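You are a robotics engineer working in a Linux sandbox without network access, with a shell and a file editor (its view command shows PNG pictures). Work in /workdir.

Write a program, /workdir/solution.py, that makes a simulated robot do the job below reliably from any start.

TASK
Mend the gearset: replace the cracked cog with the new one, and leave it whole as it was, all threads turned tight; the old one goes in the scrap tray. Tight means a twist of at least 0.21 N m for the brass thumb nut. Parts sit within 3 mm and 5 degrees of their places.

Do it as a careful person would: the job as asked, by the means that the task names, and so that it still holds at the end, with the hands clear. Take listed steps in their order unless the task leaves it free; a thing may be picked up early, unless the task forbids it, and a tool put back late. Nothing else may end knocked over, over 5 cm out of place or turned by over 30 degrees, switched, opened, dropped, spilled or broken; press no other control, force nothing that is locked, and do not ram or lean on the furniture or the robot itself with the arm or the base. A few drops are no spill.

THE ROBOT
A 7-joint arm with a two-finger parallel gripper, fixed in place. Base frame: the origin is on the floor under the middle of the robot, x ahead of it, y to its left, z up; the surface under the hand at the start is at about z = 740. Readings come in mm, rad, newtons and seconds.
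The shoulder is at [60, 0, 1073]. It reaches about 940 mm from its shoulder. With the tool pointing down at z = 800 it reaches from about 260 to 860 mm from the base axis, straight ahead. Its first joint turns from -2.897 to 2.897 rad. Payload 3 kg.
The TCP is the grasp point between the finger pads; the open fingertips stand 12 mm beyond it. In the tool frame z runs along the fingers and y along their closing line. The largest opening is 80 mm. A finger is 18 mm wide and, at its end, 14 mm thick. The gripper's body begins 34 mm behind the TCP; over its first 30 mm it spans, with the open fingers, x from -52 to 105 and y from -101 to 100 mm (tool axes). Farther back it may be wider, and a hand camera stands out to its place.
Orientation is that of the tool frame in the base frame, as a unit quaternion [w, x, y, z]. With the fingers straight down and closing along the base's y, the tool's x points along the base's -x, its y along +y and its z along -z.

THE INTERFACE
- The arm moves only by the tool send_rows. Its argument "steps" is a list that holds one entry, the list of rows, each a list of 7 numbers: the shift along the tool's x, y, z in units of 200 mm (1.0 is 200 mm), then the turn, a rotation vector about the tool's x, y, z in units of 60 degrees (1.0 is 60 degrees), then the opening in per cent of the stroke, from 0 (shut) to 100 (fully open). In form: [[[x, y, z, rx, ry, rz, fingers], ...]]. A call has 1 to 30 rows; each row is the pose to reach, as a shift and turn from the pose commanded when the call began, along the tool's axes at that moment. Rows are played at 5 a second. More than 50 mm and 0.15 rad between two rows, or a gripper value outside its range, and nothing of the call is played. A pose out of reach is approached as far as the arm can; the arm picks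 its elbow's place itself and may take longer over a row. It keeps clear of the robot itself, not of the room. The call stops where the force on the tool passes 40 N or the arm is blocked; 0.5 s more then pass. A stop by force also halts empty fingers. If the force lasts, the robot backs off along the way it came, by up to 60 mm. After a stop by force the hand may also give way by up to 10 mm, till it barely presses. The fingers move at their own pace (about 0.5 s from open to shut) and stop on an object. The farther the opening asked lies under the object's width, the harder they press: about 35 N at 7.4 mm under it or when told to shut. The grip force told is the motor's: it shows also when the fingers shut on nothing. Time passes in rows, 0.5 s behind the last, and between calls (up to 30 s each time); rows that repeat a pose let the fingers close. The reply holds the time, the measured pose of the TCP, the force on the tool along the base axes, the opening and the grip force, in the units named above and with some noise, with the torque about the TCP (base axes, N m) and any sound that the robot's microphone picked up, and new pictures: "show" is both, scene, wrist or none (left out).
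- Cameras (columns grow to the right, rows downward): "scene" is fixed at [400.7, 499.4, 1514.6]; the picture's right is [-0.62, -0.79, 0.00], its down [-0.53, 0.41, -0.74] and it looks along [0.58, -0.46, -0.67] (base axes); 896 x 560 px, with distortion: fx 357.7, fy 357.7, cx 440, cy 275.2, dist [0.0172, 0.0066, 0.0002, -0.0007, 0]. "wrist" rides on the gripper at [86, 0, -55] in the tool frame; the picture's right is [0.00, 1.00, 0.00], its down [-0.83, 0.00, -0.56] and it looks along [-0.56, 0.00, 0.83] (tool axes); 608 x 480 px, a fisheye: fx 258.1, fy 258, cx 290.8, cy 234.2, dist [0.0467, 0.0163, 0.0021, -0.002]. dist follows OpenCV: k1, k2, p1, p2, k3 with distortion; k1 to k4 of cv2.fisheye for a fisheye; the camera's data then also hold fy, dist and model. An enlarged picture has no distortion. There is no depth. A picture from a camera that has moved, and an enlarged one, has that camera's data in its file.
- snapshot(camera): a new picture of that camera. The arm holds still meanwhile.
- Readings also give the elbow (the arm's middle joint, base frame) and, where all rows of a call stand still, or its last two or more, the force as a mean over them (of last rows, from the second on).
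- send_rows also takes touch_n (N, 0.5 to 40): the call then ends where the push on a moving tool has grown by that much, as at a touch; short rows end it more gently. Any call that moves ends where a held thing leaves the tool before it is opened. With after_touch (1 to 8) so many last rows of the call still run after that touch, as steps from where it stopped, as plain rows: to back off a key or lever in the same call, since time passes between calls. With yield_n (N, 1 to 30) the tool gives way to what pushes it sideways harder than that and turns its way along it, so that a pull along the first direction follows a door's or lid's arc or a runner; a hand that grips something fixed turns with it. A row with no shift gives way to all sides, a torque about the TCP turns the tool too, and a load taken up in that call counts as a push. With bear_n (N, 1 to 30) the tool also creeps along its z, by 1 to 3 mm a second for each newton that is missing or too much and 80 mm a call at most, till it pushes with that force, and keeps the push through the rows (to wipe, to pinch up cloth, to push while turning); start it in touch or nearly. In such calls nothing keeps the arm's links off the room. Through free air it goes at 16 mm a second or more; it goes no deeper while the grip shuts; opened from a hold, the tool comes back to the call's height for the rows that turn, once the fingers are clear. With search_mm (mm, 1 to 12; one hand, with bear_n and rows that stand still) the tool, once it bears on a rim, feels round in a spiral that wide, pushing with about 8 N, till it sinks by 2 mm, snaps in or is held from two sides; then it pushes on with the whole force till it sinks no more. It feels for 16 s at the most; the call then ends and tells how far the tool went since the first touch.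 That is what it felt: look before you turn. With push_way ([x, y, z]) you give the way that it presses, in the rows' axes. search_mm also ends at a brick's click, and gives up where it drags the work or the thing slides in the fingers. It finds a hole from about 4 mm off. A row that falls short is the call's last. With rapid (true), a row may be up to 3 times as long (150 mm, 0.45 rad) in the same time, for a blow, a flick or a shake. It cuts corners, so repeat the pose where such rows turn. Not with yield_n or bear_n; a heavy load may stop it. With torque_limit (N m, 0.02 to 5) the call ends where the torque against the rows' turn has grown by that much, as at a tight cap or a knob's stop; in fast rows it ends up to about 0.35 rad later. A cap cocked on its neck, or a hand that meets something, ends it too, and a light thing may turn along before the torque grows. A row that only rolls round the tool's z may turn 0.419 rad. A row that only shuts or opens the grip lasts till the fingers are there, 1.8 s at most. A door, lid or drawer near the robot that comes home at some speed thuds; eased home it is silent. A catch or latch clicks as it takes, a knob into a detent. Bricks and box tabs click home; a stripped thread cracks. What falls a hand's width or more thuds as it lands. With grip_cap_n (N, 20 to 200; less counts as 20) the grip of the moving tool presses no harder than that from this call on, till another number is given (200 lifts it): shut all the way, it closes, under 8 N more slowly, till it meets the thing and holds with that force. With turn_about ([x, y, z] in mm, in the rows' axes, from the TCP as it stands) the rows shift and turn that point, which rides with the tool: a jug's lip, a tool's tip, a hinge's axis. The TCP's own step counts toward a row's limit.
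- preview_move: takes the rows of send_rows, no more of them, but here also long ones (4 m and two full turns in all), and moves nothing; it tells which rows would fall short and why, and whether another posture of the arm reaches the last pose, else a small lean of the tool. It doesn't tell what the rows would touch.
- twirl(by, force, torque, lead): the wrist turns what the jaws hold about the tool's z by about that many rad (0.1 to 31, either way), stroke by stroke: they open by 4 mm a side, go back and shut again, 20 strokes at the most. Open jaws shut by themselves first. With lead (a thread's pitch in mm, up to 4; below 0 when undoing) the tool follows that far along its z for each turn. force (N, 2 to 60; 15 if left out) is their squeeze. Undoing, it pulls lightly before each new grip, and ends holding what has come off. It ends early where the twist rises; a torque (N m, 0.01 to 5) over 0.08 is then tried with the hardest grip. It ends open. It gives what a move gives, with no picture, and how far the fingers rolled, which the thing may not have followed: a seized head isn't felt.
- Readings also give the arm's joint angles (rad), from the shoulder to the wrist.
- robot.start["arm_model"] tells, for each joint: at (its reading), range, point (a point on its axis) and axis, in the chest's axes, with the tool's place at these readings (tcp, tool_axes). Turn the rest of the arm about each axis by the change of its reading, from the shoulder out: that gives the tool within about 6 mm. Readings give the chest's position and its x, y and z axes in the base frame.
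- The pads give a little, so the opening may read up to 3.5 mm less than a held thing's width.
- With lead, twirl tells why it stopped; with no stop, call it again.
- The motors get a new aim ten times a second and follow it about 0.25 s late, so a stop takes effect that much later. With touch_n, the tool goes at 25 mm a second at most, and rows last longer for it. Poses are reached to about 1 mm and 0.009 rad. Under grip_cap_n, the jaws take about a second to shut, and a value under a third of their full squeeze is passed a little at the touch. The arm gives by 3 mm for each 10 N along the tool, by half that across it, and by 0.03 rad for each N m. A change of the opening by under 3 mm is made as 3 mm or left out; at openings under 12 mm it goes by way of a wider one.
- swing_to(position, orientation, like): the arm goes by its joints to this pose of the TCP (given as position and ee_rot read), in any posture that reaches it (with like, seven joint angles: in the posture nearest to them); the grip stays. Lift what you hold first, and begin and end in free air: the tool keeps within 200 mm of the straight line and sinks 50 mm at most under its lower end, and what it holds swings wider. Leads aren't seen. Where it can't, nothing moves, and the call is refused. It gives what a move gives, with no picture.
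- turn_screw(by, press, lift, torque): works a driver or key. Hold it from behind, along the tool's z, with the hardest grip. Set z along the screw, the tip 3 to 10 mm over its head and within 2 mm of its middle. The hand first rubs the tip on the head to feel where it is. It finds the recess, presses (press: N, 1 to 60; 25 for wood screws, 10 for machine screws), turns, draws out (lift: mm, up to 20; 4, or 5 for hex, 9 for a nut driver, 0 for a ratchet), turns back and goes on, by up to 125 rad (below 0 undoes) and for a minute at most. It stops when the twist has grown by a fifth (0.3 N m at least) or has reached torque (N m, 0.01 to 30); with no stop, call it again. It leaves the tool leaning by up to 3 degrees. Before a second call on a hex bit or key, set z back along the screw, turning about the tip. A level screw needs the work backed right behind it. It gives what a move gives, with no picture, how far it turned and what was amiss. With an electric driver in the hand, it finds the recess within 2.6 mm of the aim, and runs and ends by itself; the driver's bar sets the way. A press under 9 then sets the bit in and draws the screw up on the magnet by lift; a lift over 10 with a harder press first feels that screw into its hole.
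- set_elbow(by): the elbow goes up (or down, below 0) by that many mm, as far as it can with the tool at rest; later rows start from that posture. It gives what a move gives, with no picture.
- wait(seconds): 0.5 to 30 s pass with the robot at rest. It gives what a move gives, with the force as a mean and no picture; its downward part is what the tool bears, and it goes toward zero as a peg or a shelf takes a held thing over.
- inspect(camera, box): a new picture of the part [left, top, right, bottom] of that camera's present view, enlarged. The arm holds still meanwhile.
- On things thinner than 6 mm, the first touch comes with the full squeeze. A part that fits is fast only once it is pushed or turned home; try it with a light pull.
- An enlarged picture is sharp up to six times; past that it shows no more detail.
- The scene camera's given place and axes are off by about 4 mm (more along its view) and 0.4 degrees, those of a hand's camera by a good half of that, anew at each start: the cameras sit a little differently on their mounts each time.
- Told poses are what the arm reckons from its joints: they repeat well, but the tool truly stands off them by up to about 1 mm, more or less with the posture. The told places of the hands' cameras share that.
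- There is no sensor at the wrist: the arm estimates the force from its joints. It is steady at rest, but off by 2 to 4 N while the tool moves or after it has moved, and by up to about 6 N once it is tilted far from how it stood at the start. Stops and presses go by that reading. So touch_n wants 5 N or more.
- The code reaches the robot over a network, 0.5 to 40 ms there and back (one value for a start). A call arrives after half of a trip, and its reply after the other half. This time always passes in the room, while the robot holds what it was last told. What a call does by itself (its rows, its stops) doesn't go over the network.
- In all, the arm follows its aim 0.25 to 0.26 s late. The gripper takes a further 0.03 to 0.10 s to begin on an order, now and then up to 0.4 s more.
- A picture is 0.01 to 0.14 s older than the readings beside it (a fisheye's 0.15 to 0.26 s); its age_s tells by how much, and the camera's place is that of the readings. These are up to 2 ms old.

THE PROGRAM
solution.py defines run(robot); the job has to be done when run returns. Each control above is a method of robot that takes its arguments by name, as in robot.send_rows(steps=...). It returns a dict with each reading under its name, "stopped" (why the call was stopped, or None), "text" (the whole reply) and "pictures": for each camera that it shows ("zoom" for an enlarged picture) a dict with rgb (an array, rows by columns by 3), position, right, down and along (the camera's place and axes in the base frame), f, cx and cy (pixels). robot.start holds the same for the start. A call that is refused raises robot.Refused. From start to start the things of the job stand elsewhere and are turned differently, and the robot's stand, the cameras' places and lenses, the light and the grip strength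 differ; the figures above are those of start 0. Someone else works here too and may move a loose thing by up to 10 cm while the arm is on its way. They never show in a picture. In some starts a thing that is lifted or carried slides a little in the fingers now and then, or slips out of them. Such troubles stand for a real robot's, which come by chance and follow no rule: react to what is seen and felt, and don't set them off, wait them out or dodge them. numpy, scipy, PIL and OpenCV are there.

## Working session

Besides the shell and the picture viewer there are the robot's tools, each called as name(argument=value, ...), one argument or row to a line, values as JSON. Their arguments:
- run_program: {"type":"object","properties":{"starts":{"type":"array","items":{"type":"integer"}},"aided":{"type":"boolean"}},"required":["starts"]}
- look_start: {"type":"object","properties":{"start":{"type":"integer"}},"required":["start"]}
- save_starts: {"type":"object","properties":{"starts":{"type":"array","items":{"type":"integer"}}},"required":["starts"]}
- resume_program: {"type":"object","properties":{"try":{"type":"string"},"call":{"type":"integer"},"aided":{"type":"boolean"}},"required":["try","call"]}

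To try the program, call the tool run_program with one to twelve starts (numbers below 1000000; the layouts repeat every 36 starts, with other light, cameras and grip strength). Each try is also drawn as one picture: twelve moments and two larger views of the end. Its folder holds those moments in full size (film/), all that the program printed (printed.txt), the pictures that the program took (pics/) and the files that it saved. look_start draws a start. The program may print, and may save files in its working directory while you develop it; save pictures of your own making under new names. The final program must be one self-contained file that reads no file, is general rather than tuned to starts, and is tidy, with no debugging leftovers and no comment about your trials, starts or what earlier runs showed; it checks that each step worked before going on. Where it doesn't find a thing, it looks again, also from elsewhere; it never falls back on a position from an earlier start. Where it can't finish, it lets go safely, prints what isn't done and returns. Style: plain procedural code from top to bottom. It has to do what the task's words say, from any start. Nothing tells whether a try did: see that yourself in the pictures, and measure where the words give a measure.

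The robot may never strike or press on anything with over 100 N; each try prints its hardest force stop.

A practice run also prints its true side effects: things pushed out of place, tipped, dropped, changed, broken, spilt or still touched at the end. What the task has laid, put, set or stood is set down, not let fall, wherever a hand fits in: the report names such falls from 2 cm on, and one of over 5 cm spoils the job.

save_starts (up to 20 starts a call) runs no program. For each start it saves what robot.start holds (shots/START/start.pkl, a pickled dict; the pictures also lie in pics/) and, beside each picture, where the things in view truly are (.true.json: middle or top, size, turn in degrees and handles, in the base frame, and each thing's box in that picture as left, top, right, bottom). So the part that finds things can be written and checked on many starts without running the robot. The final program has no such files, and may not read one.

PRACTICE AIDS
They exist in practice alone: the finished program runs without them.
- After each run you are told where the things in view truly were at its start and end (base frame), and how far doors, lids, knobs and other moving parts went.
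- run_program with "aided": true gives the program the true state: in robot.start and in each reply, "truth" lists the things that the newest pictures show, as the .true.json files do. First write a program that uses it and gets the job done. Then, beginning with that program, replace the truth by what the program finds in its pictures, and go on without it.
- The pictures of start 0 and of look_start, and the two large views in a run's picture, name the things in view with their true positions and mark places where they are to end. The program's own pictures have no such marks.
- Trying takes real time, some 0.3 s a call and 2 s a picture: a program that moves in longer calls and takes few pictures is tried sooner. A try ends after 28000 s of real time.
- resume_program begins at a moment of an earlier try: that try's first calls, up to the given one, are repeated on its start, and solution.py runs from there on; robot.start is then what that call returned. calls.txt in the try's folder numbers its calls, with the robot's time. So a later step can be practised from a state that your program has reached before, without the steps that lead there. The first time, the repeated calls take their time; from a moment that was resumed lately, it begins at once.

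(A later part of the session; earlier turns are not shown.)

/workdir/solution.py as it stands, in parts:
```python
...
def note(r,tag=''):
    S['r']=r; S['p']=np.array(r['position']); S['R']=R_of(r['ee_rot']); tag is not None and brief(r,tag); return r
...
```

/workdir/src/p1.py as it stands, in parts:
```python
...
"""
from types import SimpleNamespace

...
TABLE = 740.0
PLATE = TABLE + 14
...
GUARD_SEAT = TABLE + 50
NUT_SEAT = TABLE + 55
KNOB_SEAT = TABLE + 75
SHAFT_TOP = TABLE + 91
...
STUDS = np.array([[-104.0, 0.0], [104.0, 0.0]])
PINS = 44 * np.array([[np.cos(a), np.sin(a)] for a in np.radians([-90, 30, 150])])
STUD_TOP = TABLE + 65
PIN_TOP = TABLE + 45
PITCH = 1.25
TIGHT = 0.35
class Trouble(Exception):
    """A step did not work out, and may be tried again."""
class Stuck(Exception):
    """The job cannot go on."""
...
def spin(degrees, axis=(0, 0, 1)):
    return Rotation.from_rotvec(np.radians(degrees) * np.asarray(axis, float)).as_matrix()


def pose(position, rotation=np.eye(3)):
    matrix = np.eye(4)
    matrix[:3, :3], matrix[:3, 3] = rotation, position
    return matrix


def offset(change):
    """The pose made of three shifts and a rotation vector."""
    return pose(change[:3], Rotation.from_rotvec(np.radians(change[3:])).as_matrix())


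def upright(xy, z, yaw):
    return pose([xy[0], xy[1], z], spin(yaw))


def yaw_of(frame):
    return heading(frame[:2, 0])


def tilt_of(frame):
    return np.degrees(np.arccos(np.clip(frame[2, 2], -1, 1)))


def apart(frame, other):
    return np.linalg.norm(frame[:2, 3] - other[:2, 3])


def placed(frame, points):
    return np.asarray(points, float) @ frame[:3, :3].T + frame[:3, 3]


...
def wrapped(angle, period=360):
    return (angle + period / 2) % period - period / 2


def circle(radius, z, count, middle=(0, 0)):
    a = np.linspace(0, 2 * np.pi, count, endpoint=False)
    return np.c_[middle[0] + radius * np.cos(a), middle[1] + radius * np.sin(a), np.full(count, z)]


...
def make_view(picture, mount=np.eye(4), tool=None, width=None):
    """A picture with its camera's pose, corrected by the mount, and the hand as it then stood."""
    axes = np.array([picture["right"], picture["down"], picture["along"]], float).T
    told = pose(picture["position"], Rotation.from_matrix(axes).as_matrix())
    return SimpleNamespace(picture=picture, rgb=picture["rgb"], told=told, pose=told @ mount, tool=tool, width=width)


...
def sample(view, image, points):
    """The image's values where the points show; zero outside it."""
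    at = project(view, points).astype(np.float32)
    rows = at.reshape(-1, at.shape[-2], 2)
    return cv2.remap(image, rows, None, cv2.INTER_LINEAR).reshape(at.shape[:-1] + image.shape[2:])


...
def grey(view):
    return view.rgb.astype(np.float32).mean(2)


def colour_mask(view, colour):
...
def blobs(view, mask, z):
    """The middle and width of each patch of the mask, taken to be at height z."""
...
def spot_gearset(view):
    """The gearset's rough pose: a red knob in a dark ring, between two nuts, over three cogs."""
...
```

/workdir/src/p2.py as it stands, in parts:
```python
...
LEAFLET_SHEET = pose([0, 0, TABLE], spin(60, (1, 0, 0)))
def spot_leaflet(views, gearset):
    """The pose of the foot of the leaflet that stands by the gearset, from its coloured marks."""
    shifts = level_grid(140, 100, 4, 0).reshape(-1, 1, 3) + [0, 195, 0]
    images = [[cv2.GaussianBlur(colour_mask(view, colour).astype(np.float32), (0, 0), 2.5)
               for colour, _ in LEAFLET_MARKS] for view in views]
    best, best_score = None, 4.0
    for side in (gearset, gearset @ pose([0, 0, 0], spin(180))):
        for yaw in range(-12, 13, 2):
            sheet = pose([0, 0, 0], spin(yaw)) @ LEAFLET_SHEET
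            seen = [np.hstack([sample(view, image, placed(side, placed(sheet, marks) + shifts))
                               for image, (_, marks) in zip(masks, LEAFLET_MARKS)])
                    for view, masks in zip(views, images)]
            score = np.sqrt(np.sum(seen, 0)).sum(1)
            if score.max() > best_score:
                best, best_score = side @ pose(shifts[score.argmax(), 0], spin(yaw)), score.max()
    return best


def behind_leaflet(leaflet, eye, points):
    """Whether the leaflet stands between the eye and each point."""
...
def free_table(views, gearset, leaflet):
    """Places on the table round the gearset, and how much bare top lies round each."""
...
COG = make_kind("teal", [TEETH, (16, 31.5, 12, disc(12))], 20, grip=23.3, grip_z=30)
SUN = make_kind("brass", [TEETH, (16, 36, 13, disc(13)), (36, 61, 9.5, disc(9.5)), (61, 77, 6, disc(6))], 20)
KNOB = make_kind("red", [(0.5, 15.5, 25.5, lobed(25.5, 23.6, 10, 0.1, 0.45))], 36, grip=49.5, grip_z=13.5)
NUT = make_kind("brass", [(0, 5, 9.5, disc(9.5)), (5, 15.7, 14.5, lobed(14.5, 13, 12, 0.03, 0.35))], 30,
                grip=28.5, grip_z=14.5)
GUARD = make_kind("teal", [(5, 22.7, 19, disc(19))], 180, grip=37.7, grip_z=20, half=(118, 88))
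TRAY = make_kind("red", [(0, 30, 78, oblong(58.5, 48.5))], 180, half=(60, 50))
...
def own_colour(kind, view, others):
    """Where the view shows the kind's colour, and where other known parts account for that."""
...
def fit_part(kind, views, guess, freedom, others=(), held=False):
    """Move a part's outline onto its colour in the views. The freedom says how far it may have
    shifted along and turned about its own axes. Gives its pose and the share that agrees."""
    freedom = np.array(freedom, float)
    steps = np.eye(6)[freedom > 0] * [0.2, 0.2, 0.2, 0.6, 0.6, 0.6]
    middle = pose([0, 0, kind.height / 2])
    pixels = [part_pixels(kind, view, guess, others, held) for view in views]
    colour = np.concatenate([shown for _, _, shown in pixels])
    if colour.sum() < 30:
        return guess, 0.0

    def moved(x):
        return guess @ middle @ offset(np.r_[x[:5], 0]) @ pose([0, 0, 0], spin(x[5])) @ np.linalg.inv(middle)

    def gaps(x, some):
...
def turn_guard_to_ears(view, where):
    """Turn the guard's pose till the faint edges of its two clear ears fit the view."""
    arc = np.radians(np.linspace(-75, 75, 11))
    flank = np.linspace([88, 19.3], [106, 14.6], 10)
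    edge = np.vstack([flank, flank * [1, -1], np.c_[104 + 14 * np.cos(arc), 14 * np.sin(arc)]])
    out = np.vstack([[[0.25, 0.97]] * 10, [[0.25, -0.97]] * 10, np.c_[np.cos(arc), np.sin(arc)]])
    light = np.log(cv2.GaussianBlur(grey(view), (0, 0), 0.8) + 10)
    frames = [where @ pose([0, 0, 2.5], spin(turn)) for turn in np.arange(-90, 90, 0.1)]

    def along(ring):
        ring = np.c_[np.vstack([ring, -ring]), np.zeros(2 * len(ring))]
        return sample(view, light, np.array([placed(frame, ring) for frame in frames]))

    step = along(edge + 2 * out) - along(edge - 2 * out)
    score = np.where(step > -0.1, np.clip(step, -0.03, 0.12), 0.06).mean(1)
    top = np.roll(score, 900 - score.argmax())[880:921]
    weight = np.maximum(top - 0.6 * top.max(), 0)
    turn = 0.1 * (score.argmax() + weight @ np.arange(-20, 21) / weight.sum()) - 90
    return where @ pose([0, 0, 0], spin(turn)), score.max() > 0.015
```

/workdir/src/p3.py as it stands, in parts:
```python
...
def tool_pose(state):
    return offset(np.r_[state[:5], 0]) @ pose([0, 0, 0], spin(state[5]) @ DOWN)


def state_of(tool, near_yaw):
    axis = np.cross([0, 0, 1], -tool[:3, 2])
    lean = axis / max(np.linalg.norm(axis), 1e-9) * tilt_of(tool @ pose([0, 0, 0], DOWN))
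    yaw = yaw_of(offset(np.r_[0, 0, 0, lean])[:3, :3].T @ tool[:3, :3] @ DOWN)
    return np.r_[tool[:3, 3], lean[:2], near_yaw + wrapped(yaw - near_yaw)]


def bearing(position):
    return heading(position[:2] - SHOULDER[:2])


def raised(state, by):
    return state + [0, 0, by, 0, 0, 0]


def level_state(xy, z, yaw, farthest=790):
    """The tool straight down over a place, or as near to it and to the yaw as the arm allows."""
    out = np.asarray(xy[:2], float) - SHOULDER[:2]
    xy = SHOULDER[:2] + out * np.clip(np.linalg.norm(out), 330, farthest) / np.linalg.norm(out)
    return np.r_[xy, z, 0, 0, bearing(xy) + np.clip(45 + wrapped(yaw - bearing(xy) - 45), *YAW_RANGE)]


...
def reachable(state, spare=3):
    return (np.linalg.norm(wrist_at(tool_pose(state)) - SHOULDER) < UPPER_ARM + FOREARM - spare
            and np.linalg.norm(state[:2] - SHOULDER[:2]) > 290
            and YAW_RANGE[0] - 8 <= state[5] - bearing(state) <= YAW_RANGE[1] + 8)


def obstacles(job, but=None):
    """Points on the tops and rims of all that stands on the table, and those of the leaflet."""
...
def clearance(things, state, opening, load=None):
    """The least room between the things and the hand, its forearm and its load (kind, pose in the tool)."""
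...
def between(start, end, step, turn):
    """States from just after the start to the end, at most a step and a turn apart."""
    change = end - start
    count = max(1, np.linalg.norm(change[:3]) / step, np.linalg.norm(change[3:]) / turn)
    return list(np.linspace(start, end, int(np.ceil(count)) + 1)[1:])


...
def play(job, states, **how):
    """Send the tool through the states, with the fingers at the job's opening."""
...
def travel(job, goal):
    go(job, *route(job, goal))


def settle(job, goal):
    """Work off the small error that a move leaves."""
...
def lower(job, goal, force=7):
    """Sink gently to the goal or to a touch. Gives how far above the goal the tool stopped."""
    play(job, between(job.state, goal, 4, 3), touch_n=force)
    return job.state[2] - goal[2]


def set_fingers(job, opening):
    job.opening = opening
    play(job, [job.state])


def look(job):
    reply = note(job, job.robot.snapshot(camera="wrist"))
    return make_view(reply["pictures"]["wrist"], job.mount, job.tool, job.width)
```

```bash
cd /workdir && python3 - <<'E'
s=open('src/p2.py').read()
s=s.replace('''    shifted along and turned about its own axes. Gives its pose and the share that agrees."""''','''    shifted along and tipped about the base's axes (the tool's if it is held), and turned about its own.
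    Gives its pose and the share of it that agrees with the views."""''')
s=s.replace('''    middle = pose([0, 0, kind.height / 2])
    pixels''','''    axes = pose(placed(guess, [0, 0, kind.height / 2]), views[0].tool[:3, :3] if held else np.eye(3))
    pixels''')
s=s.replace("return guess @ middle @ offset(np.r_[x[:5], 0]) @ pose([0, 0, 0], spin(x[5])) @ np.linalg.inv(middle)","return turned(axes @ offset(np.r_[x[:5], 0]) @ np.linalg.inv(axes) @ guess, x[5])")
s=s.replace("return where @ pose([0, 0, 0], spin(turn)), score","return turned(where, turn), score")
s=s.replace("gearset @ pose([0, 0, 0], spin(180))","turned(gearset, 180)").replace("sheet = pose([0, 0, 0], spin(yaw)) @ LEAFLET_SHEET","sheet = upright((0, 0), 0, yaw) @ LEAFLET_SHEET")
open('src/p2.py','w').write(s)
s=open('src/p1.py').read()
s=s.replace('''def yaw_of(frame)''','''def turned(frame, degrees, axis=(0, 0, 1)):
    return frame @ pose([0, 0, 0], spin(degrees, axis))


def yaw_of(frame)''').replace("from types import","from itertools import combinations\nfrom types import")
open('src/p1.py','w').write(s)
E
cat > src/p4.py <<'E'


# ---------------------------------------------------------------- finding parts

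def add_part(job, name, kind, where, known=True):
    part = SimpleNamespace(name=name, kind=kind, pose=where, known=known, turn=None)
    job.parts.append(part)
    return part


def others(job, part):
    return [other for other in job.parts if other is not part and other is not job.held and other.known]


def on_table(part):
    return abs(part.pose[2, 3] - TABLE) < 0.1 and tilt_of(part.pose) < 0.1


def sightings(job, part, view):
    """Where the patches that could be the part would lie on the table, the likeliest first."""
    mask, taken = own_colour(part.kind, view, others(job, part))
    patches = blobs(view, binary_fill_holes(mask & ~taken), TABLE + part.kind.height / 2)
    top = job.spots[job.room > 0]
    middles = [middle for middle, width in patches
               if 0.9 < width / part.kind.radius < 3.1 and not behind_leaflet(job.leaflet, view.pose[:3, 3], middle)
               and np.linalg.norm(top - middle, axis=1).min() < 130
               and np.linalg.norm(middle[:2] - SHOULDER[:2]) < 950]
    return sorted(middles, key=lambda middle: np.linalg.norm(middle - part.pose[:3, 3]))[:4]


def fit_on_table(job, part, view, guess):
    kind = part.kind
    where, agreement = fit_part(kind, [view], upright(guess, TABLE, yaw_of(part.pose)),
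                                [20, 20, 0, 0, 0, 0 if kind is GUARD else 180], others(job, part))
    if kind is GUARD:
        where, ears_seen = turn_guard_to_ears(view, where)
        agreement *= ears_seen
    return where, agreement


def sight(job, part):
    """Look for a part that stands on the table, at or near its place, from where the hand is."""
    view = look(job)
    for guess in [part.pose[:3, 3]] + sightings(job, part, view)[:2]:
        where, agreement = fit_on_table(job, part, view, guess)
        if agreement > 0.7 and np.linalg.norm(where[:2, 3] - guess[:2]) > 3:
            where, agreement = fit_on_table(job, part, view, where[:3, 3])
        if agreement > 0.8:
            part.pose = where
            return True
    part.known = False
    return False


def spot_part(job, part, views):
    """The upright pose, on the table or above it, that agrees best with the views."""
    kind = part.kind
    seen = [(view.pose[:3, 3], middle) for view in views for middle in sightings(job, part, view)]
    middles = [middle for _, middle in seen]
    for (eye, middle), (other_eye, other_middle) in combinations(seen, 2):
        ways = np.c_[middle - eye, other_eye - other_middle]
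        share = np.linalg.lstsq(ways, other_eye - eye, rcond=None)[0]
        point = eye + share[0] * ways[:, 0]
        if np.linalg.norm(ways @ share - other_eye + eye) < 10 and TABLE < point[2] < SHAFT_TOP + 30:
            middles.insert(0, point)
    fits = [(part.pose, 0.0)]
    for i, middle in enumerate(middles):
        if all(np.linalg.norm(middle - earlier) > 10 for earlier in middles[:i]):
            showing = [view for view in views if not behind_leaflet(job.leaflet, view.pose[:3, 3], middle)]
            guess = upright(middle, middle[2] - kind.height / 2, yaw_of(part.pose))
            fits.append(fit_part(kind, showing, guess, [20, 20, 5, 0, 0, 180 * (kind is TRAY)], others(job, part)))
    return max(fits, key=lambda fit: fit[1])


def views_round(job, place, z):
    """Two pictures of a place, from different sides."""
    views = []
    for turn in (-60, 60):
        for height in np.arange(z, HIGH + 1, 30):
            state = level_state(place, height, bearing(place) + turn, 770)
            if clearance(obstacles(job), state, 80) > 10:
                break
        travel(job, state)
        views.append(look(job))
    return views


def overview(job):
    """Pictures of the whole table from high above it."""
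    out = job.gearset[:2, 3] - SHOULDER[:2]
    views = []
    go(job, np.r_[level_state(job.state, HIGH, 0, 760)[:3], 0, 0, job.state[5]])
    for side, yaw in ((0, 0), (27, 180), (0, 180), (-27, 180)):
        place = SHOULDER[:2] + spin(side)[:2, :2] @ out
        go(job, level_state(place, HIGH, bearing(place) + yaw, 690))
        views.append(look(job))
    return views


def examine(job, part, views, guess):
    """The part's pose however it may lie, and how well that agrees with the views."""
    kind = part.kind
    middle = placed(guess, [0, 0, kind.height / 2])
    tips = [(0, 0)] + [(tip, side) for tip in (30, 60, 90) for side in range(0, 360, 60)] + [(180, 0)]
    fits = []
    for tip, side in tips if kind in (COG, NUT, KNOB) else tips[:1]:
        lying = pose(middle, spin(tip, spin(side)[:, 0]) @ guess[:3, :3]) @ pose([0, 0, -kind.height / 2])
        fits.append(fit_part(kind, views, lying, [10, 10, 10, 15, 15, 0 if kind is GUARD else 180], others(job, part)))
        if fits[0][1] > 0.9:
            break
    return max(fits, key=lambda fit: fit[1])


def search(job, part):
    """Find a part that has slipped or been moved: near its last place first, then on the whole table."""
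    job.opening = 0 if job.held else 80
    for wide in (False, True, True):
        where, agreement = spot_part(job, part, overview(job) if wide else views_round(job, part.pose[:3, 3], TABLE + 170))
        if agreement < 0.4:
            continue
        part.pose = where
        views = views_round(job, where[:3, 3], max(where[2, 3] + 100, TABLE + 120))
        where, agreement = examine(job, part, views, where)
        if agreement > 0.65:
            if tilt_of(where) < 8 and abs(where[2, 3] - TABLE) < 4:
                where = upright(where[:3, 3], TABLE, yaw_of(where))
            if part.kind is GUARD:
                where = turn_guard_to_ears(views[-1], where)[0]
            part.pose, part.known = where, True
            return
    raise Stuck(f"the {part.name} cannot be found")


# ---------------------------------------------------------------- taking and putting down

def roomiest(job, part, options, opening):
    """Of the options (tool pose, cost, anything), the state and last entry of the one that is
    in reach and has the best balance of room and cost. None if none will do."""
    low, tall = obstacles(job, part)
    best, best_cost = None, np.inf
    for tool, cost, extra in sorted(options, key=lambda option: option[1]):
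        state = state_of(tool, bearing(tool[:3, 3]) + 45)
        cost += 0.015 * abs(state[5] - job.state[5]) + 0.03 * max(0, abs(state[5] - bearing(state) - 45) - 110)
        if cost - 20 < best_cost and reachable(state) and reachable(raised(state, HOVER)):
            room = clearance((low[low[:, 2] > state[2] - 12.5], tall), state, opening)
            if room > 1 and cost - min(room, 20) < best_cost:
                best, best_cost = (state, extra), cost - min(room, 20)
    return best


def plan_grasp(job, part):
    """A state from which to take the part, and the tool's pose in the part's frame."""
    kind = part.kind
    options = []
    for turn in (90, 270) if kind is GUARD else range(0, 360, 36 if kind is KNOB else 10):
        for pitch in range(-30, 31, 6):
            height = kind.grip_z + 9 * abs(np.sin(np.radians(pitch)))
            grasp = turned(pose([0, 0, height], spin(turn) @ DOWN), pitch, (0, 1, 0))
            lean = tilt_of(part.pose @ grasp @ pose([0, 0, 0], DOWN))
            options.append((part.pose @ grasp, 3 * abs(pitch) + lean + 4 * (turn != part.turn), (grasp, turn)))
    best = roomiest(job, part, options, kind.grip + 16)
    if best is None:
        raise Stuck(f"the hand cannot get at the {part.name}")
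    state, (grasp, part.turn) = best
    return state, grasp


def reach_for(job, part):
    """Bring the open fingers round the part, following it if it has moved."""
    for _ in range(5):
        if not part.known:
            search(job, part)
        state, grasp = plan_grasp(job, part)
        job.opening = part.kind.grip + 16
        travel(job, raised(state, HOVER))
        if on_table(part) and not sight(job, part):
            continue
        seen = state_of(part.pose @ grasp, state[5])
        if np.abs(seen - state).max() > 10 or not reachable(seen, 1):
            continue
        settle(job, raised(seen, 25))
        if lower(job, seen) < 2.5:
            return
        go(job, raised(job.state, HOVER))
        part.known = False
    raise Trouble(f"the fingers did not get round the {part.name}")


def grip_seen(job, guess):
    """The held part's pose in the tool as the camera shows it."""
    view, kind = look(job), job.held.kind
    freedom = [3, 1, 5, 0.7, 3, 0 if kind is GUARD else 180 if kind is NUT else 4]
    return np.linalg.inv(job.tool) @ fit_part(kind, [view], job.tool @ guess, freedom, held=True)[0]


def hold(job, part):
    """Shut the fingers on the part and note how it sits in them."""
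    set_fingers(job, 0)
    if abs(job.width - part.kind.grip) > 3.5:
        part.known = False
        raise Trouble(f"the fingers did not get hold of the {part.name}")
    job.in_hand = np.linalg.inv(job.tool) @ part.pose
    job.in_hand[1, 3] -= placed(job.in_hand, [0, 0, part.kind.grip_z])[1]
    job.held = part
    job.first_seen = grip_seen(job, job.in_hand)


def check_grip(job):
    """Allow for any slide of the held part since it was last looked at."""
    seen = grip_seen(job, job.first_seen)
    middle = [0, 0, job.held.kind.height / 2]
    if np.linalg.norm(placed(seen, middle) - placed(job.first_seen, middle)) > 1.2:
        job.in_hand = seen @ np.linalg.inv(job.first_seen) @ job.in_hand
        job.first_seen = seen
        job.held.pose = job.tool @ job.in_hand


def lift(job, by):
    goal = raised(job.state, by)
    if play(job, between(job.state, goal, 6, 3))["stopped"] and job.state[2] < goal[2] - 6:
        raise Trouble(f"the {job.held.name} does not come free")


def take(job, part):
    reach_for(job, part)
    hold(job, part)
    lift(job, 20 if on_table(part) else max(20, min(HOVER, SHAFT_TOP + 8 - part.pose[2, 3])))


def let_go(job, where):
    """Open the fingers from the part, which then stands at the given pose, and rise from it."""
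    part, job.held = job.held, None
    part.pose = where
    set_fingers(job, part.kind.grip + 14)
    go(job, raised(job.state, HOVER))


def parking(job, part, reserved=()):
    """A bare place on the table, near the part and in easy reach, with room for it and the hand."""
    room = job.room
    taken = [(other.pose[:3, 3], np.hypot(*other.kind.half) if other.kind is TRAY else max(other.kind.half))
             for other in others(job, part)]
    for place, radius in taken + list(reserved):
        room = np.minimum(room, np.linalg.norm(job.spots[:, :2] - place[:2], axis=1) - radius)
    spare = room - max(part.kind.half)
    out = np.linalg.norm(job.spots[:, :2] - SHOULDER[:2], axis=1)
    cost = (np.linalg.norm(job.spots[:, :2] - part.pose[:2, 3], axis=1)
            + 5 * np.maximum(0, (25 if part.kind is GUARD else 55) - spare) + 2 * np.maximum(0, np.abs(out - 560) - 160))
    order = [i for i in np.argsort(cost) if spare[i] > (0 if part.kind is GUARD else 25) and 330 < out[i] < 785]
    things = obstacles(job, part)
    for spot in job.spots[order]:
        states = [level_state(spot, TABLE + part.kind.grip_z, yaw) for yaw in range(0, 360, 45)]
        if sum(clearance(things, state, part.kind.grip + 16) > 15 for state in states) >= 4:
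            return spot
    raise Stuck(f"there is no room to put the {part.name} down")


def resting_poses(job, place, z):
    """Options for standing the held part at a place, upright or, if the reach asks for it, a little tipped."""
    outward = spin(bearing(place) - 90)[:, 0]
    kind, options = job.held.kind, []
    for tip in (0, 4, 8, 12):
        for yaw in range(0, 360, 15):
            where = pose([*place[:2], z + kind.radius * np.sin(np.radians(tip))], spin(tip, outward) @ spin(yaw))
            options.append((where @ np.linalg.inv(job.in_hand), 3 * tip, where))
    return options


def hover_over(job, options, height):
    """Carry the held part over the best of the options. Gives the state that puts it there, and its pose then."""
    best = roomiest(job, job.held, options, job.held.kind.grip + 14)
    if best is None:
        raise Trouble(f"the hand has no room to put the {job.held.name} there")
    state, where = best
    travel(job, raised(state, height))
    check_grip(job)
    return state_of(where @ np.linalg.inv(job.in_hand), state[5]), where


def stand(job, state, where, z):
    """Lower the held part till it touches down at height z, and let it go."""
    if not -7 < lower(job, raised(state, -9), 6) - 9 < 8:
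        go(job, raised(state, 35))
        raise Trouble(f"the {job.held.name} did not touch down where it should")
    let_go(job, upright(job.held.pose[:3, 3], z, yaw_of(job.held.pose)))


def park(job, reserved=()):
    """Stand the held part on the table."""
    part, reserved = job.held, list(reserved)
    for _ in range(4):
        spot = parking(job, part, reserved)
        try:
            stand(job, *hover_over(job, resting_poses(job, spot, TABLE), 35), TABLE)
        except Trouble:
            if not job.held:
                raise
            reserved.append((spot, 30))
            continue
        if not sight(job, part):
            raise Trouble(f"the {part.name} does not stand where it was put")
        return
    raise Stuck(f"the {part.name} cannot be put down")


def persist(job, step, *args):
    """Do a step, and after a slip or a miss free the hand and do it again."""
    for _ in range(7):
        try:
            if job.held:
                park(job)
            return step(job, *args)
        except Trouble as trouble:
            print(f"Again: {trouble}.")
            back_off(job)
    raise Stuck("a step went wrong too often")


def back_off(job):
    try:
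        if not job.held:
            set_fingers(job, min(80, job.width + 12))
        go(job, raised(job.state, np.clip(SHAFT_TOP + 45 - job.state[2], 0, HOVER + 20)))
    except Trouble as trouble:
        print(f"While backing off, {trouble}.")
E
cat > src/p5.py <<'E'


# ---------------------------------------------------------------- the gearset's steps

def seat(job, xy, z):
    return job.gearset @ pose([*xy, z])


def find_gearset(job):
    hints = [spot_gearset(make_view(picture)) for picture in job.robot.start["pictures"].values()]
    places = [hint[:2, 3] for hint in hints if hint is not None]
    places += [SHOULDER[:2] + 600 * spin(side)[:2, 0] for side in (0, 35, 70, 105, 50, 0, -35, -70, -105)]
    go(job, raised(job.state, max(0, HIGH - job.state[2])))
    for place in places:
        go(job, level_state(place, HIGH, bearing(place), 690))
        gearset = spot_gearset(look(job))
        if gearset is not None:
            return gearset
    raise Stuck("the gearset cannot be found")


def survey(job):
    """Learn where everything stands, and how the hand's camera truly sits."""
    job.gearset = find_gearset(job)
    high = overview(job)
    job.leaflet = spot_leaflet(high, job.gearset)
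    close = []
    for skew in (0, 35):
        stands = [level_state(placed(job.gearset, [x, 0, 0]), TABLE + z, yaw_of(job.gearset) + yaw + skew, 798)
                  for x, z, yaw in ((104, 165, 180), (0, 190, 90), (-104, 165, 0), (0, 145, 270))]
        for state in sorted(stands, key=lambda state: -state[5]):
            travel(job, state)
            close.append(look(job))
        job.gearset, job.mount, agreeing = calibrate(close, job.gearset)
        if agreeing >= 14:
            break
    else:
        raise Stuck("the gearset cannot be measured")
    for view in high:
        view.pose = view.told @ job.mount
    job.leaflet = spot_leaflet(high + close, job.gearset)
    job.spots, job.room = free_table(high, job.gearset, job.leaflet)

    add_part(job, "sun gear", SUN, seat(job, (0, 0), PLATE))
    job.cogs = [add_part(job, "cog", COG, seat(job, pin, PLATE)) for pin in PINS]
    job.guard = add_part(job, "guard", GUARD, seat(job, (0, 0), GUARD_SEAT))
    job.nuts = [add_part(job, "nut", NUT, seat(job, stud, NUT_SEAT)) for stud in STUDS]
    job.knob_seat = fit_part(KNOB, close, seat(job, (0, 0), KNOB_SEAT), [0, 0, 0, 0, 0, 180])[0]
    job.knob = add_part(job, "knob", KNOB, job.knob_seat)
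    job.tray = add_part(job, "scrap tray", TRAY, seat(job, (0, 0), TABLE), known=False)
    job.new_cog = add_part(job, "new cog", COG, seat(job, (0, 0), TABLE), known=False)
    for part in (job.tray, job.new_cog):
        where, agreement = spot_part(job, part, high)
        if agreement > 0.6:
            part.pose, part.known = upright(where[:3, 3], TABLE, yaw_of(where)), True
        else:
            search(job, part)


def take_off(job, part):
    """Take a part off the gearset and stand it on the table, leaving room there for the guard."""
    reserved = [] if part is job.guard else [(parking(job, job.guard), max(GUARD.half))]
    if not part.known:
        search(job, part)
    if on_table(part):
        return
    if part.kind is NUT and stud_under(job, part) is not None:
        unscrew(job, part)
    else:
        take(job, part)
    park(job, reserved)


def stud_under(job, nut):
    for stud in STUDS:
        if apart(nut.pose, seat(job, stud, 0)) < 4 and tilt_of(nut.pose) < 12:
            return seat(job, stud, NUT_SEAT)


def twirl(job, stud, **how):
    """One run of strokes on the nut between the fingers; the open hand then stands straight again."""
    reply = note(job, job.robot.twirl(force=30, **how))
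    if job.width > NUT.grip + 3:
        job.opening = NUT.grip + 14
        settle(job, np.r_[stud[:2, 3], job.state[2], 0, 0, job.state[5]])
    return reply["stopped"] or "", abs(reply["fingers rolled"])


def unscrew(job, nut):
    """Turn the nut off its stud and lift it clear."""
    stud = stud_under(job, nut)
    nut.pose = upright(stud[:3, 3], nut.pose[2, 3], 0)
    reach_for(job, nut)
    start, rolled = nut.pose[2, 3], 0
    while start + rolled * PITCH / (2 * np.pi) < STUD_TOP + 2:
        why, roll = twirl(job, stud, by=-31, lead=-PITCH)
        rolled += max(roll, 5)
        if "come off" in why:
            break
    job.opening = 0
    nut.pose = upright(job.state, job.state[2] - NUT.grip_z, 0)
    hold(job, nut)
    job.in_hand = job.first_seen
    if play(job, between(job.state, raised(job.state, 20), 4, 3), touch_n=12)["stopped"]:
        let_go(job, nut.pose)
        nut.known = False
        raise Trouble("the nut is still on its thread")


def view_of_cogs(job, yaw):
    """A picture with the camera straight over the open gearset."""
    state = level_state(job.gearset[:3, 3], SHAFT_TOP + 45, yaw)
    travel(job, level_state(job.gearset[:3, 3] - 86 * tool_pose(state)[:3, 0], state[2], state[5]))
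    return look(job)


def find_cracked_cog(job):
    """Tell the cracked cog by its white marks, and note how the teeth of all three stand."""
    for turn in (180, 120, 60):
        view = view_of_cogs(job, bearing(job.gearset[:3, 3]) + turn)
        teal, light = colour_mask(view, "teal").astype(np.float32), grey(view)
        faces = np.vstack([circle(r, z, 48) for r, z in ((7, 32), (8.5, 32), (10, 32), (14.5, 16), (16.5, 16))])
        white = []
        for cog in job.cogs:
            on_cog = sample(view, teal, placed(cog.pose, faces))
            shade = sample(view, light, placed(cog.pose, faces))
            white.append(np.mean((on_cog < 0.5) & (shade > 1.3 * np.median(shade))) if on_cog.mean() > 0.4 else np.nan)
        order = np.argsort(white)
        if np.isfinite(white).all() and white[order[2]] > 2 * white[order[1]] + 0.04:
            break
    else:
        raise Stuck("none of the cogs shows as cracked")
    phases = [yaw_of(fit_part(COG, [view], cog.pose, [1, 1, 0, 0, 0, 180], others(job, cog))[0]) for cog in job.cogs]
    phase = np.angle(np.exp(2j * np.pi * np.array(phases) / COG.period).sum()) * COG.period / (2 * np.pi)
    for cog in job.cogs:
        cog.pose = upright(cog.pose[:3, 3], PLATE, phase)
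    job.old_cog = job.cogs[order[2]]
    job.old_cog.name, job.cog_seat = "cracked cog", job.old_cog.pose


def in_tray(job, part):
    return (np.abs(placed(np.linalg.inv(job.tray.pose), part.pose[:3, 3])) < [52, 42, 28]).all()


def scrap_old_cog(job):
    cog, tray = job.old_cog, job.tray
    if not cog.known:
        search(job, cog)
    if in_tray(job, cog):
        return
    take(job, cog)
    for _ in range(4):
        if not tray.known:
            search(job, tray)
        options = [(tool, cost + 0.2 * np.hypot(x, y), where)
                   for x in (-14, 0, 14) for y in (-9, 0, 9)
                   for tool, cost, where in resting_poses(job, placed(tray.pose, [x, y, 0]), TABLE + 4)]
        before = tray.pose
        state, where = hover_over(job, options, HOVER)
        if sight(job, tray) and apart(before, tray.pose) < 5 and abs(wrapped(yaw_of(before) - yaw_of(tray.pose), 180)) < 10:
            stand(job, state, where, TABLE + 4)
            cog.pose, agreement = fit_part(COG, [look(job)], cog.pose, [10, 10, 0, 0, 0, 180])
            cog.known = agreement > 0.5
            if cog.known and in_tray(job, cog):
                return
            break
    raise Trouble("the cracked cog is not in the tray")


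def fetch(job, part):
    """Take a part with the tool along its axis, first bringing it nearer if that cannot be done at once."""
    for _ in range(3):
        take(job, part)
        if tilt_of(job.in_hand @ pose([0, 0, 0], DOWN)) < 3:
            return
        park(job)
    raise Trouble(f"the {part.name} cannot be held straight")


def bring_to(job, where, first_contact):
    """Carry the held part over its seat and lower it till it bears. Gives the state that seats it."""
    period = job.held.kind.period
    seats = [(turned(where, turn), 10 * (turn != 0 and job.held.kind in (KNOB, GUARD))) for turn in range(0, 360, period)]
    height = first_contact - where[2, 3]
    state, _ = hover_over(job, [(s @ np.linalg.inv(job.in_hand), cost, s) for s, cost in seats], height + 14)
    settle(job, raised(state, height + 4))
    lower(job, raised(state, -4))
    return state


def work_down(job, state, above):
    """Ease the held part further down, if it has caught more than so far above its seat."""
    for attempt in range(3):
        if job.state[2] - state[2] < above:
            return
        if attempt == 1:
            play(job, [job.state] * 3, bear_n=8, search_mm=4)
        else:
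            rock = 3 if job.held.kind is GUARD else 10
            turns = rock * np.sin(np.linspace(0, 2 * np.pi, 21)[1:]) * np.linspace(0.5, 1.2, 20)
            play(job, [job.state + [0, 0, 0, 0, 0, turn] for turn in turns], bear_n=8)
        lower(job, np.r_[job.state[:2], state[2] - 4, job.state[3:]], 8)
        if job.state[2] - state[2] >= above:
            hang = job.in_hand[2, 3]
            check_grip(job)
            state[2] += job.in_hand[2, 3] - hang
    if job.state[2] - state[2] >= above:
        lift(job, HOVER)
        raise Trouble(f"the {job.held.name} does not go down to its seat")


def put_on(job, part, where, first_contact):
    """Fit the cog or the guard."""
    fetch(job, part)
    work_down(job, bring_to(job, where, first_contact), 2.5)
    let_go(job, where)


def screw_on(job, nut, stud):
    """Start the nut on its stud and turn it down tight."""
    if not nut.known:
        search(job, nut)
    if stud_under(job, nut) is not None and apart(nut.pose, stud) < 4:
        nut.pose = upright(stud[:3, 3], nut.pose[2, 3], 0)
        reach_for(job, nut)
    else:
        fetch(job, nut)
        state = bring_to(job, stud, STUD_TOP)
        work_down(job, state, STUD_TOP - NUT_SEAT - 0.5)
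        if job.state[2] - state[2] < 3:
            lift(job, 25)
            raise Trouble("the nut missed its stud")
        job.held = None
    nut.known, tight, rolled = False, False, 0
    while not tight and rolled < 60:
        why, roll = twirl(job, stud, by=31, lead=PITCH, torque=TIGHT)
        tight, rolled = "torque asked" in why, rolled + max(roll, 5)
    go(job, raised(job.state, HOVER))
    nut.pose, agreement = fit_part(NUT, [look(job)], stud, [0.3, 0.3, 5, 0, 0, 180])
    down = agreement > 0.6 and nut.pose[2, 3] < NUT_SEAT + 2.5
    if tight and not down:
        nut.known = True
        unscrew(job, nut)
    if not (tight and down):
        raise Trouble("the nut is not down tight")
    nut.pose, nut.known = stud, True


def press_on_knob(job):
    fetch(job, job.knob)
    state = bring_to(job, job.knob_seat, SHAFT_TOP)
    work_down(job, state, 5)
    for force in (24, 32):
        heard = play(job, [job.state] * 12, bear_n=min(force, 30))["text"]
        if "snap" in heard or "click" in heard:
            break
    else:
        lift(job, 35)
        raise Trouble("the knob did not click")
    go(job, np.r_[job.state[:2], state[2], job.state[3:]])
    let_go(job, job.knob_seat)


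def give_up(job):
    """Put down whatever is held, if that can be done, and draw the hand away."""
    try:
        if job.held:
            park(job)
    except (Trouble, Stuck):
        if job.held:
            lower(job, raised(job.state, TABLE - job.state[2]))
            let_go(job, job.held.pose)
    back_off(job)


def run(robot):
    job = SimpleNamespace(robot=robot, mount=np.eye(4), opening=80, held=None, parts=[], leaflet=None)
    note(job, robot.start)
    steps = [
        ("find the gearset, the new cog and the tray", lambda: survey(job)),
        ("pull off the knob", lambda: persist(job, take_off, job.knob)),
        ("undo the first nut", lambda: persist(job, take_off, job.nuts[0])),
        ("undo the second nut", lambda: persist(job, take_off, job.nuts[1])),
        ("lift off the guard", lambda: persist(job, take_off, job.guard)),
        ("tell which cog is cracked", lambda: persist(job, find_cracked_cog)),
        ("put the cracked cog in the scrap tray", lambda: persist(job, scrap_old_cog)),
        ("fit the new cog", lambda: persist(job, put_on, job.new_cog, job.cog_seat, PIN_TOP)),
        ("put the guard back", lambda: persist(job, put_on, job.guard, seat(job, (0, 0), GUARD_SEAT), SHAFT_TOP)),
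        ("tighten the first nut", lambda: persist(job, screw_on, job.nuts[0], seat(job, STUDS[0], NUT_SEAT))),
        ("tighten the second nut", lambda: persist(job, screw_on, job.nuts[1], seat(job, STUDS[1], NUT_SEAT))),
        ("press the knob on", lambda: persist(job, press_on_knob)),
    ]
    for done, (name, step) in enumerate(steps):
        try:
            step()
        except (Trouble, Stuck, robot.Refused) as reason:
            print(f"Stopped: {reason}. Not done: " + "; ".join(name for name, _ in steps[done:]) + ".")
            give_up(job)
            return
    go(job, raised(job.state, 60))
    print("The gearset is mended and the cracked cog is in the scrap tray.")
E
cat > src/dev.py <<'E'


# ================= development harness
import time as _t, sys as _sys, traceback as _tb
np.set_printoptions(precision=1,suppress=True,linewidth=220)
_L=open('log.txt','w'); _N=[0]; _last={}
def _log(*a): print(*a,file=_L,flush=True)
_print=print
def print(*a,**k):
    if not k: _log('PRINT',*a)
    _print(*a,**k)
class _Robot:
    def __init__(s,r): s.r=r; s.start=r.start; s.Refused=r.Refused
    def __getattr__(s,n):
        f=getattr(s.r,n)
        def call(**k):
            _N[0]+=1; r=f(**k); _last['r']=r
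            st=[fr.name for fr in _tb.extract_stack()[-7:-1] if fr.name not in('play','call','<lambda>','persist','run') and not fr.name.startswith('_')][-2:]
            w,x,y,z=r['ee_rot']; T=pose(r['position'],Rotation.from_quat([x,y,z,w]).as_matrix())
            S=state_of(T,bearing(T[:3,3])-np.degrees(r['joint angles'][6]))
            kk={a:b for a,b in k.items() if a not in('steps','camera')}
            ex=[l for l in r['text'].split('\n') if l.startswith(('heard','fingers rolled','note'))]
            _log(f"#{_N[0]} t{r['time_s']:.0f} {'>'.join(st)} {n if n!='send_rows' else len(k['steps'][0])}",kk or '',S,'F',np.array(r['force']),f"Mz{r['moment'][2]:.2f} w{r['gripper_width']}",(r['stopped'] or '')[:90],*ex)
            if 'truth' in r and n=='snapshot':
                T=r['truth']; T=T['things'] if isinstance(T,dict) else T
                _last['truth']=[t for t in T if 'centre' in t]
            return r
        return call
_fit=fit_part
def fit_part(kind,views,guess,freedom,others=(),held=False):
    t=_t.process_time(); p,a=_fit(kind,views,guess,freedom,others,held)
    nm=[n for n in('COG','NUT','KNOB','GUARD','TRAY') if globals()[n] is kind][0]
    q=np.linalg.inv(views[0].tool)@p if held else p
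    c=placed(p,[0,0,{'COG':16,'NUT':8,'KNOB':8,'GUARD':11.5,'TRAY':15}[nm]]); tr=''
    if _last.get('truth'):
        b=min(_last['truth'],key=lambda t:np.linalg.norm(c-t['centre'])+(0 if nm.lower() in t['name'] and 'gear' not in t['name'] else 1e3))
        tr=f"err{c-b['centre']} dyaw{wrapped(yaw_of(p)-b['yaw'],kind.period):.1f} tilt{b['tilt']}"
    _log(f"    fit {nm}{'/held' if held else ''} x{len(views)}",q[:3,3],'tip',np.degrees(q[:2,2]),f"yaw{yaw_of(q):.1f} a={a:.2f} {_t.process_time()-t:.1f}s",tr)
    return p,a
_cal=calibrate
def calibrate(v,g):
    G,m,n=_cal(v,g); _log('    cal',G[:2,3],round(yaw_of(G),2),m[:3,3],np.degrees(Rotation.from_matrix(m[:3,:3]).as_rotvec()).round(2).tolist(),n); return G,m,n
_ears=turn_guard_to_ears
def turn_guard_to_ears(v,w):
    p,ok=_ears(v,w); _log(f'    ears {yaw_of(w):.2f} -> {yaw_of(p):.2f}',ok); return p,ok
_run=run
def run(robot):
    _run(_Robot(robot))
    _print('calls',_N[0],'sim',_last['r']['time_s'])
E
cat > mk.sh <<'E'
#!/bin/bash
# ./mk.sh [extra files]: dev build; ./mk.sh final: clean build
cd /workdir
if [ "$1" = final ]; then cat src/p[1-5].py > solution.py; else cat src/p[1-5].py src/dev.py "$@" > solution.py; fi
python3 -m py_compile solution.py && (python3 -m pyflakes solution.py 2>/dev/null | grep -v redefinition | head)
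E
chmod +x mk.sh; ./mk.sh; wc -l solution.py
```

```text
1344 solution.py
```

run_program(
  starts=[0],
  aided=true,
)

```text
start 0: the program crashed; ended at 3 s after 3 calls; force stops 0; side effects: none; picture: runs/013_start0/film.png
truly, at the start (base frame, mm): ring gear middle [635.0, 95.0, 762.0], turned -90.0 degrees; sun gear middle [635.0, 95.0, 792.0], turned -90.0 degrees; cog middle [440.0, 137.0, 756.0], turned -131.0 degrees; cog middle [657.0, 57.0, 770.0], turned -60.0 degrees; cog middle [657.0, 133.0, 770.0], turned 60.0 degrees; clear guard middle [635.0, 95.0, 801.0], turned -90.0 degrees; brass thumb nut middle [635.0, 199.0, 803.0], turned -90.0 degrees; brass thumb nut middle [635.0, -9.0, 803.0], turned -90.0 degrees; red hand knob middle [635.0, 95.0, 823.0], turned -90.0 degrees; cracked cog middle [591.0, 95.0, 770.0], turned 180.0 degrees; scrap tray top [641.0, -261.0, 744.0], turned -73.0 degrees; scrap tray middle [641.0, -261.0, 755.0], turned -73.0 degrees; leaflet middle [858.0, 73.0, 873.0], turned -91.0 degrees
truly, at the end (base frame, mm): ring gear middle [635.0, 95.0, 762.0], turned -90.0 degrees; sun gear middle [635.0, 95.0, 792.0], turned -90.0 degrees; cog middle [440.0, 137.0, 756.0], turned -131.0 degrees; cog middle [657.0, 57.0, 770.0], turned -60.0 degrees; cog middle [657.0, 133.0, 770.0], turned 60.0 degrees; clear guard middle [635.0, 95.0, 801.0], turned -90.0 degrees; brass thumb nut middle [635.0, 199.0, 803.0], turned -90.0 degrees; brass thumb nut middle [635.0, -9.0, 803.0], turned -90.0 degrees; red hand knob middle [635.0, 95.0, 823.0], turned -90.0 degrees; cracked cog middle [591.0, 95.0, 770.0], turned 180.0 degrees; scrap tray top [641.0, -261.0, 744.0], turned -73.0 degrees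; leaflet middle [858.0, 73.0, 873.0], turned -91.0 degrees
Traceback (most recent call last):
  File "solution.py", line 1343, in run
    _run(_Robot(robot))
    ~~~~^^^^^^^^^^^^^^^
  File "solution.py", line 1289, in run
    step()
    ~~~~^^
  File "solution.py", line 1274, in <lambda>
    ("find the gearset, the new cog and the tray", lambda: survey(job)),
                                                           ~~~~~~^^^^^
  File "solution.py", line 1018, in survey
    job.gearset = find_gearset(job)
                  ~~~~~~~~~~~~^^^^^
  File "solution.py", line 1010, in find_gearset
    gearset = spot_gearset(look(job))
                           ~~~~^^^^^
  File "solution.py", line 668, in look
    reply = note(job, job.robot.snapshot(camera="wrist"))
                      ~~~~~~~~~~~~~~~~~~^^^^^^^^^^^^^^^^
  File "solution.py", line 1314, in call
    w,x,y,z=r['ee_rot']; T=pose(r['position'],Rotation.from_quat([x,y,z,w]).as_matrix())
            ~^^^^^^^^^^
KeyError: 'ee_rot'
```

```bash
cd /workdir && python3 - <<'E'
s=open('src/p3.py').read()
s=s.replace('''    reply = note(job, job.robot.snapshot(camera="wrist"))
    return make_view(reply["pictures"]["wrist"], job.mount, job.tool, job.width)''','''    return make_view(job.robot.snapshot(camera="wrist")["pictures"]["wrist"], job.mount, job.tool, job.width)''')
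open('src/p3.py','w').write(s)
s=open('src/dev.py').read()
s=s.replace("""r=f(**k); _last['r']=r
""","""r=f(**k)
            if 'ee_rot' not in r:
                _log(f"#{_N[0]} {n}")
                if 'truth' in r:
                    T=r['truth']; T=T['things'] if isinstance(T,dict) else T
                    _last['truth']=[t for t in T if 'centre' in t]
                return r
            _last['r']=r
""")
open('src/dev.py','w').write(s)
E
./mk.sh; wc -l src/*
```

```text
   56 src/dev.py
  244 src/p1.py
  214 src/p2.py
  210 src/p3.py
  325 src/p4.py
  301 src/p5.py
 1350 total
```

run_program(
  starts=[0],
  aided=true,
)

```text
start 0: the program ran to its end; ended at 1040 s after 259 calls; force stops 0; side effects: none; picture: runs/014_start0/film.png
truly, at the start (base frame, mm): ring gear middle [635.0, 95.0, 762.0], turned -90.0 degrees; sun gear middle [635.0, 95.0, 792.0], turned -90.0 degrees; cog middle [440.0, 137.0, 756.0], turned -131.0 degrees; cog middle [657.0, 57.0, 770.0], turned -60.0 degrees; cog middle [657.0, 133.0, 770.0], turned 60.0 degrees; clear guard middle [635.0, 95.0, 801.0], turned -90.0 degrees; brass thumb nut middle [635.0, 199.0, 803.0], turned -90.0 degrees; brass thumb nut middle [635.0, -9.0, 803.0], turned -90.0 degrees; red hand knob middle [635.0, 95.0, 823.0], turned -90.0 degrees; cracked cog middle [591.0, 95.0, 770.0], turned 180.0 degrees; scrap tray top [641.0, -261.0, 744.0], turned -73.0 degrees; scrap tray middle [641.0, -261.0, 755.0], turned -73.0 degrees; leaflet middle [858.0, 73.0, 873.0], turned -91.0 degrees
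truly, at the end (base frame, mm): ring gear middle [634.0, 95.0, 762.0], turned -92.0 degrees; sun gear middle [635.0, 95.0, 792.0], turned -87.0 degrees; cog middle [591.0, 95.0, 770.0], turned -22.0 degrees; cog middle [657.0, 57.0, 770.0], turned -65.0 degrees; cog middle [657.0, 133.0, 770.0], turned 57.0 degrees; clear guard middle [635.0, 94.0, 801.0], turned -90.0 degrees; brass thumb nut middle [635.0, 199.0, 803.0], turned 99.0 degrees; brass thumb nut middle [635.0, -9.0, 803.0], turned 125.0 degrees; red hand knob middle [635.0, 95.0, 823.0], turned -89.0 degrees; cracked cog middle [645.0, -255.0, 760.0], turned 74.0 degrees; scrap tray top [641.0, -261.0, 744.0], turned -73.0 degrees; leaflet middle [858.0, 73.0, 873.0], turned -91.0 degrees; scrap tray middle [641.0, -261.0, 755.0], turned -73.0 degrees
Again: the fingers did not get round the guard.
Again: the knob left the fingers.
The gearset is mended and the cracked cog is in the scrap tray.
calls 259 sim 1040.3
```

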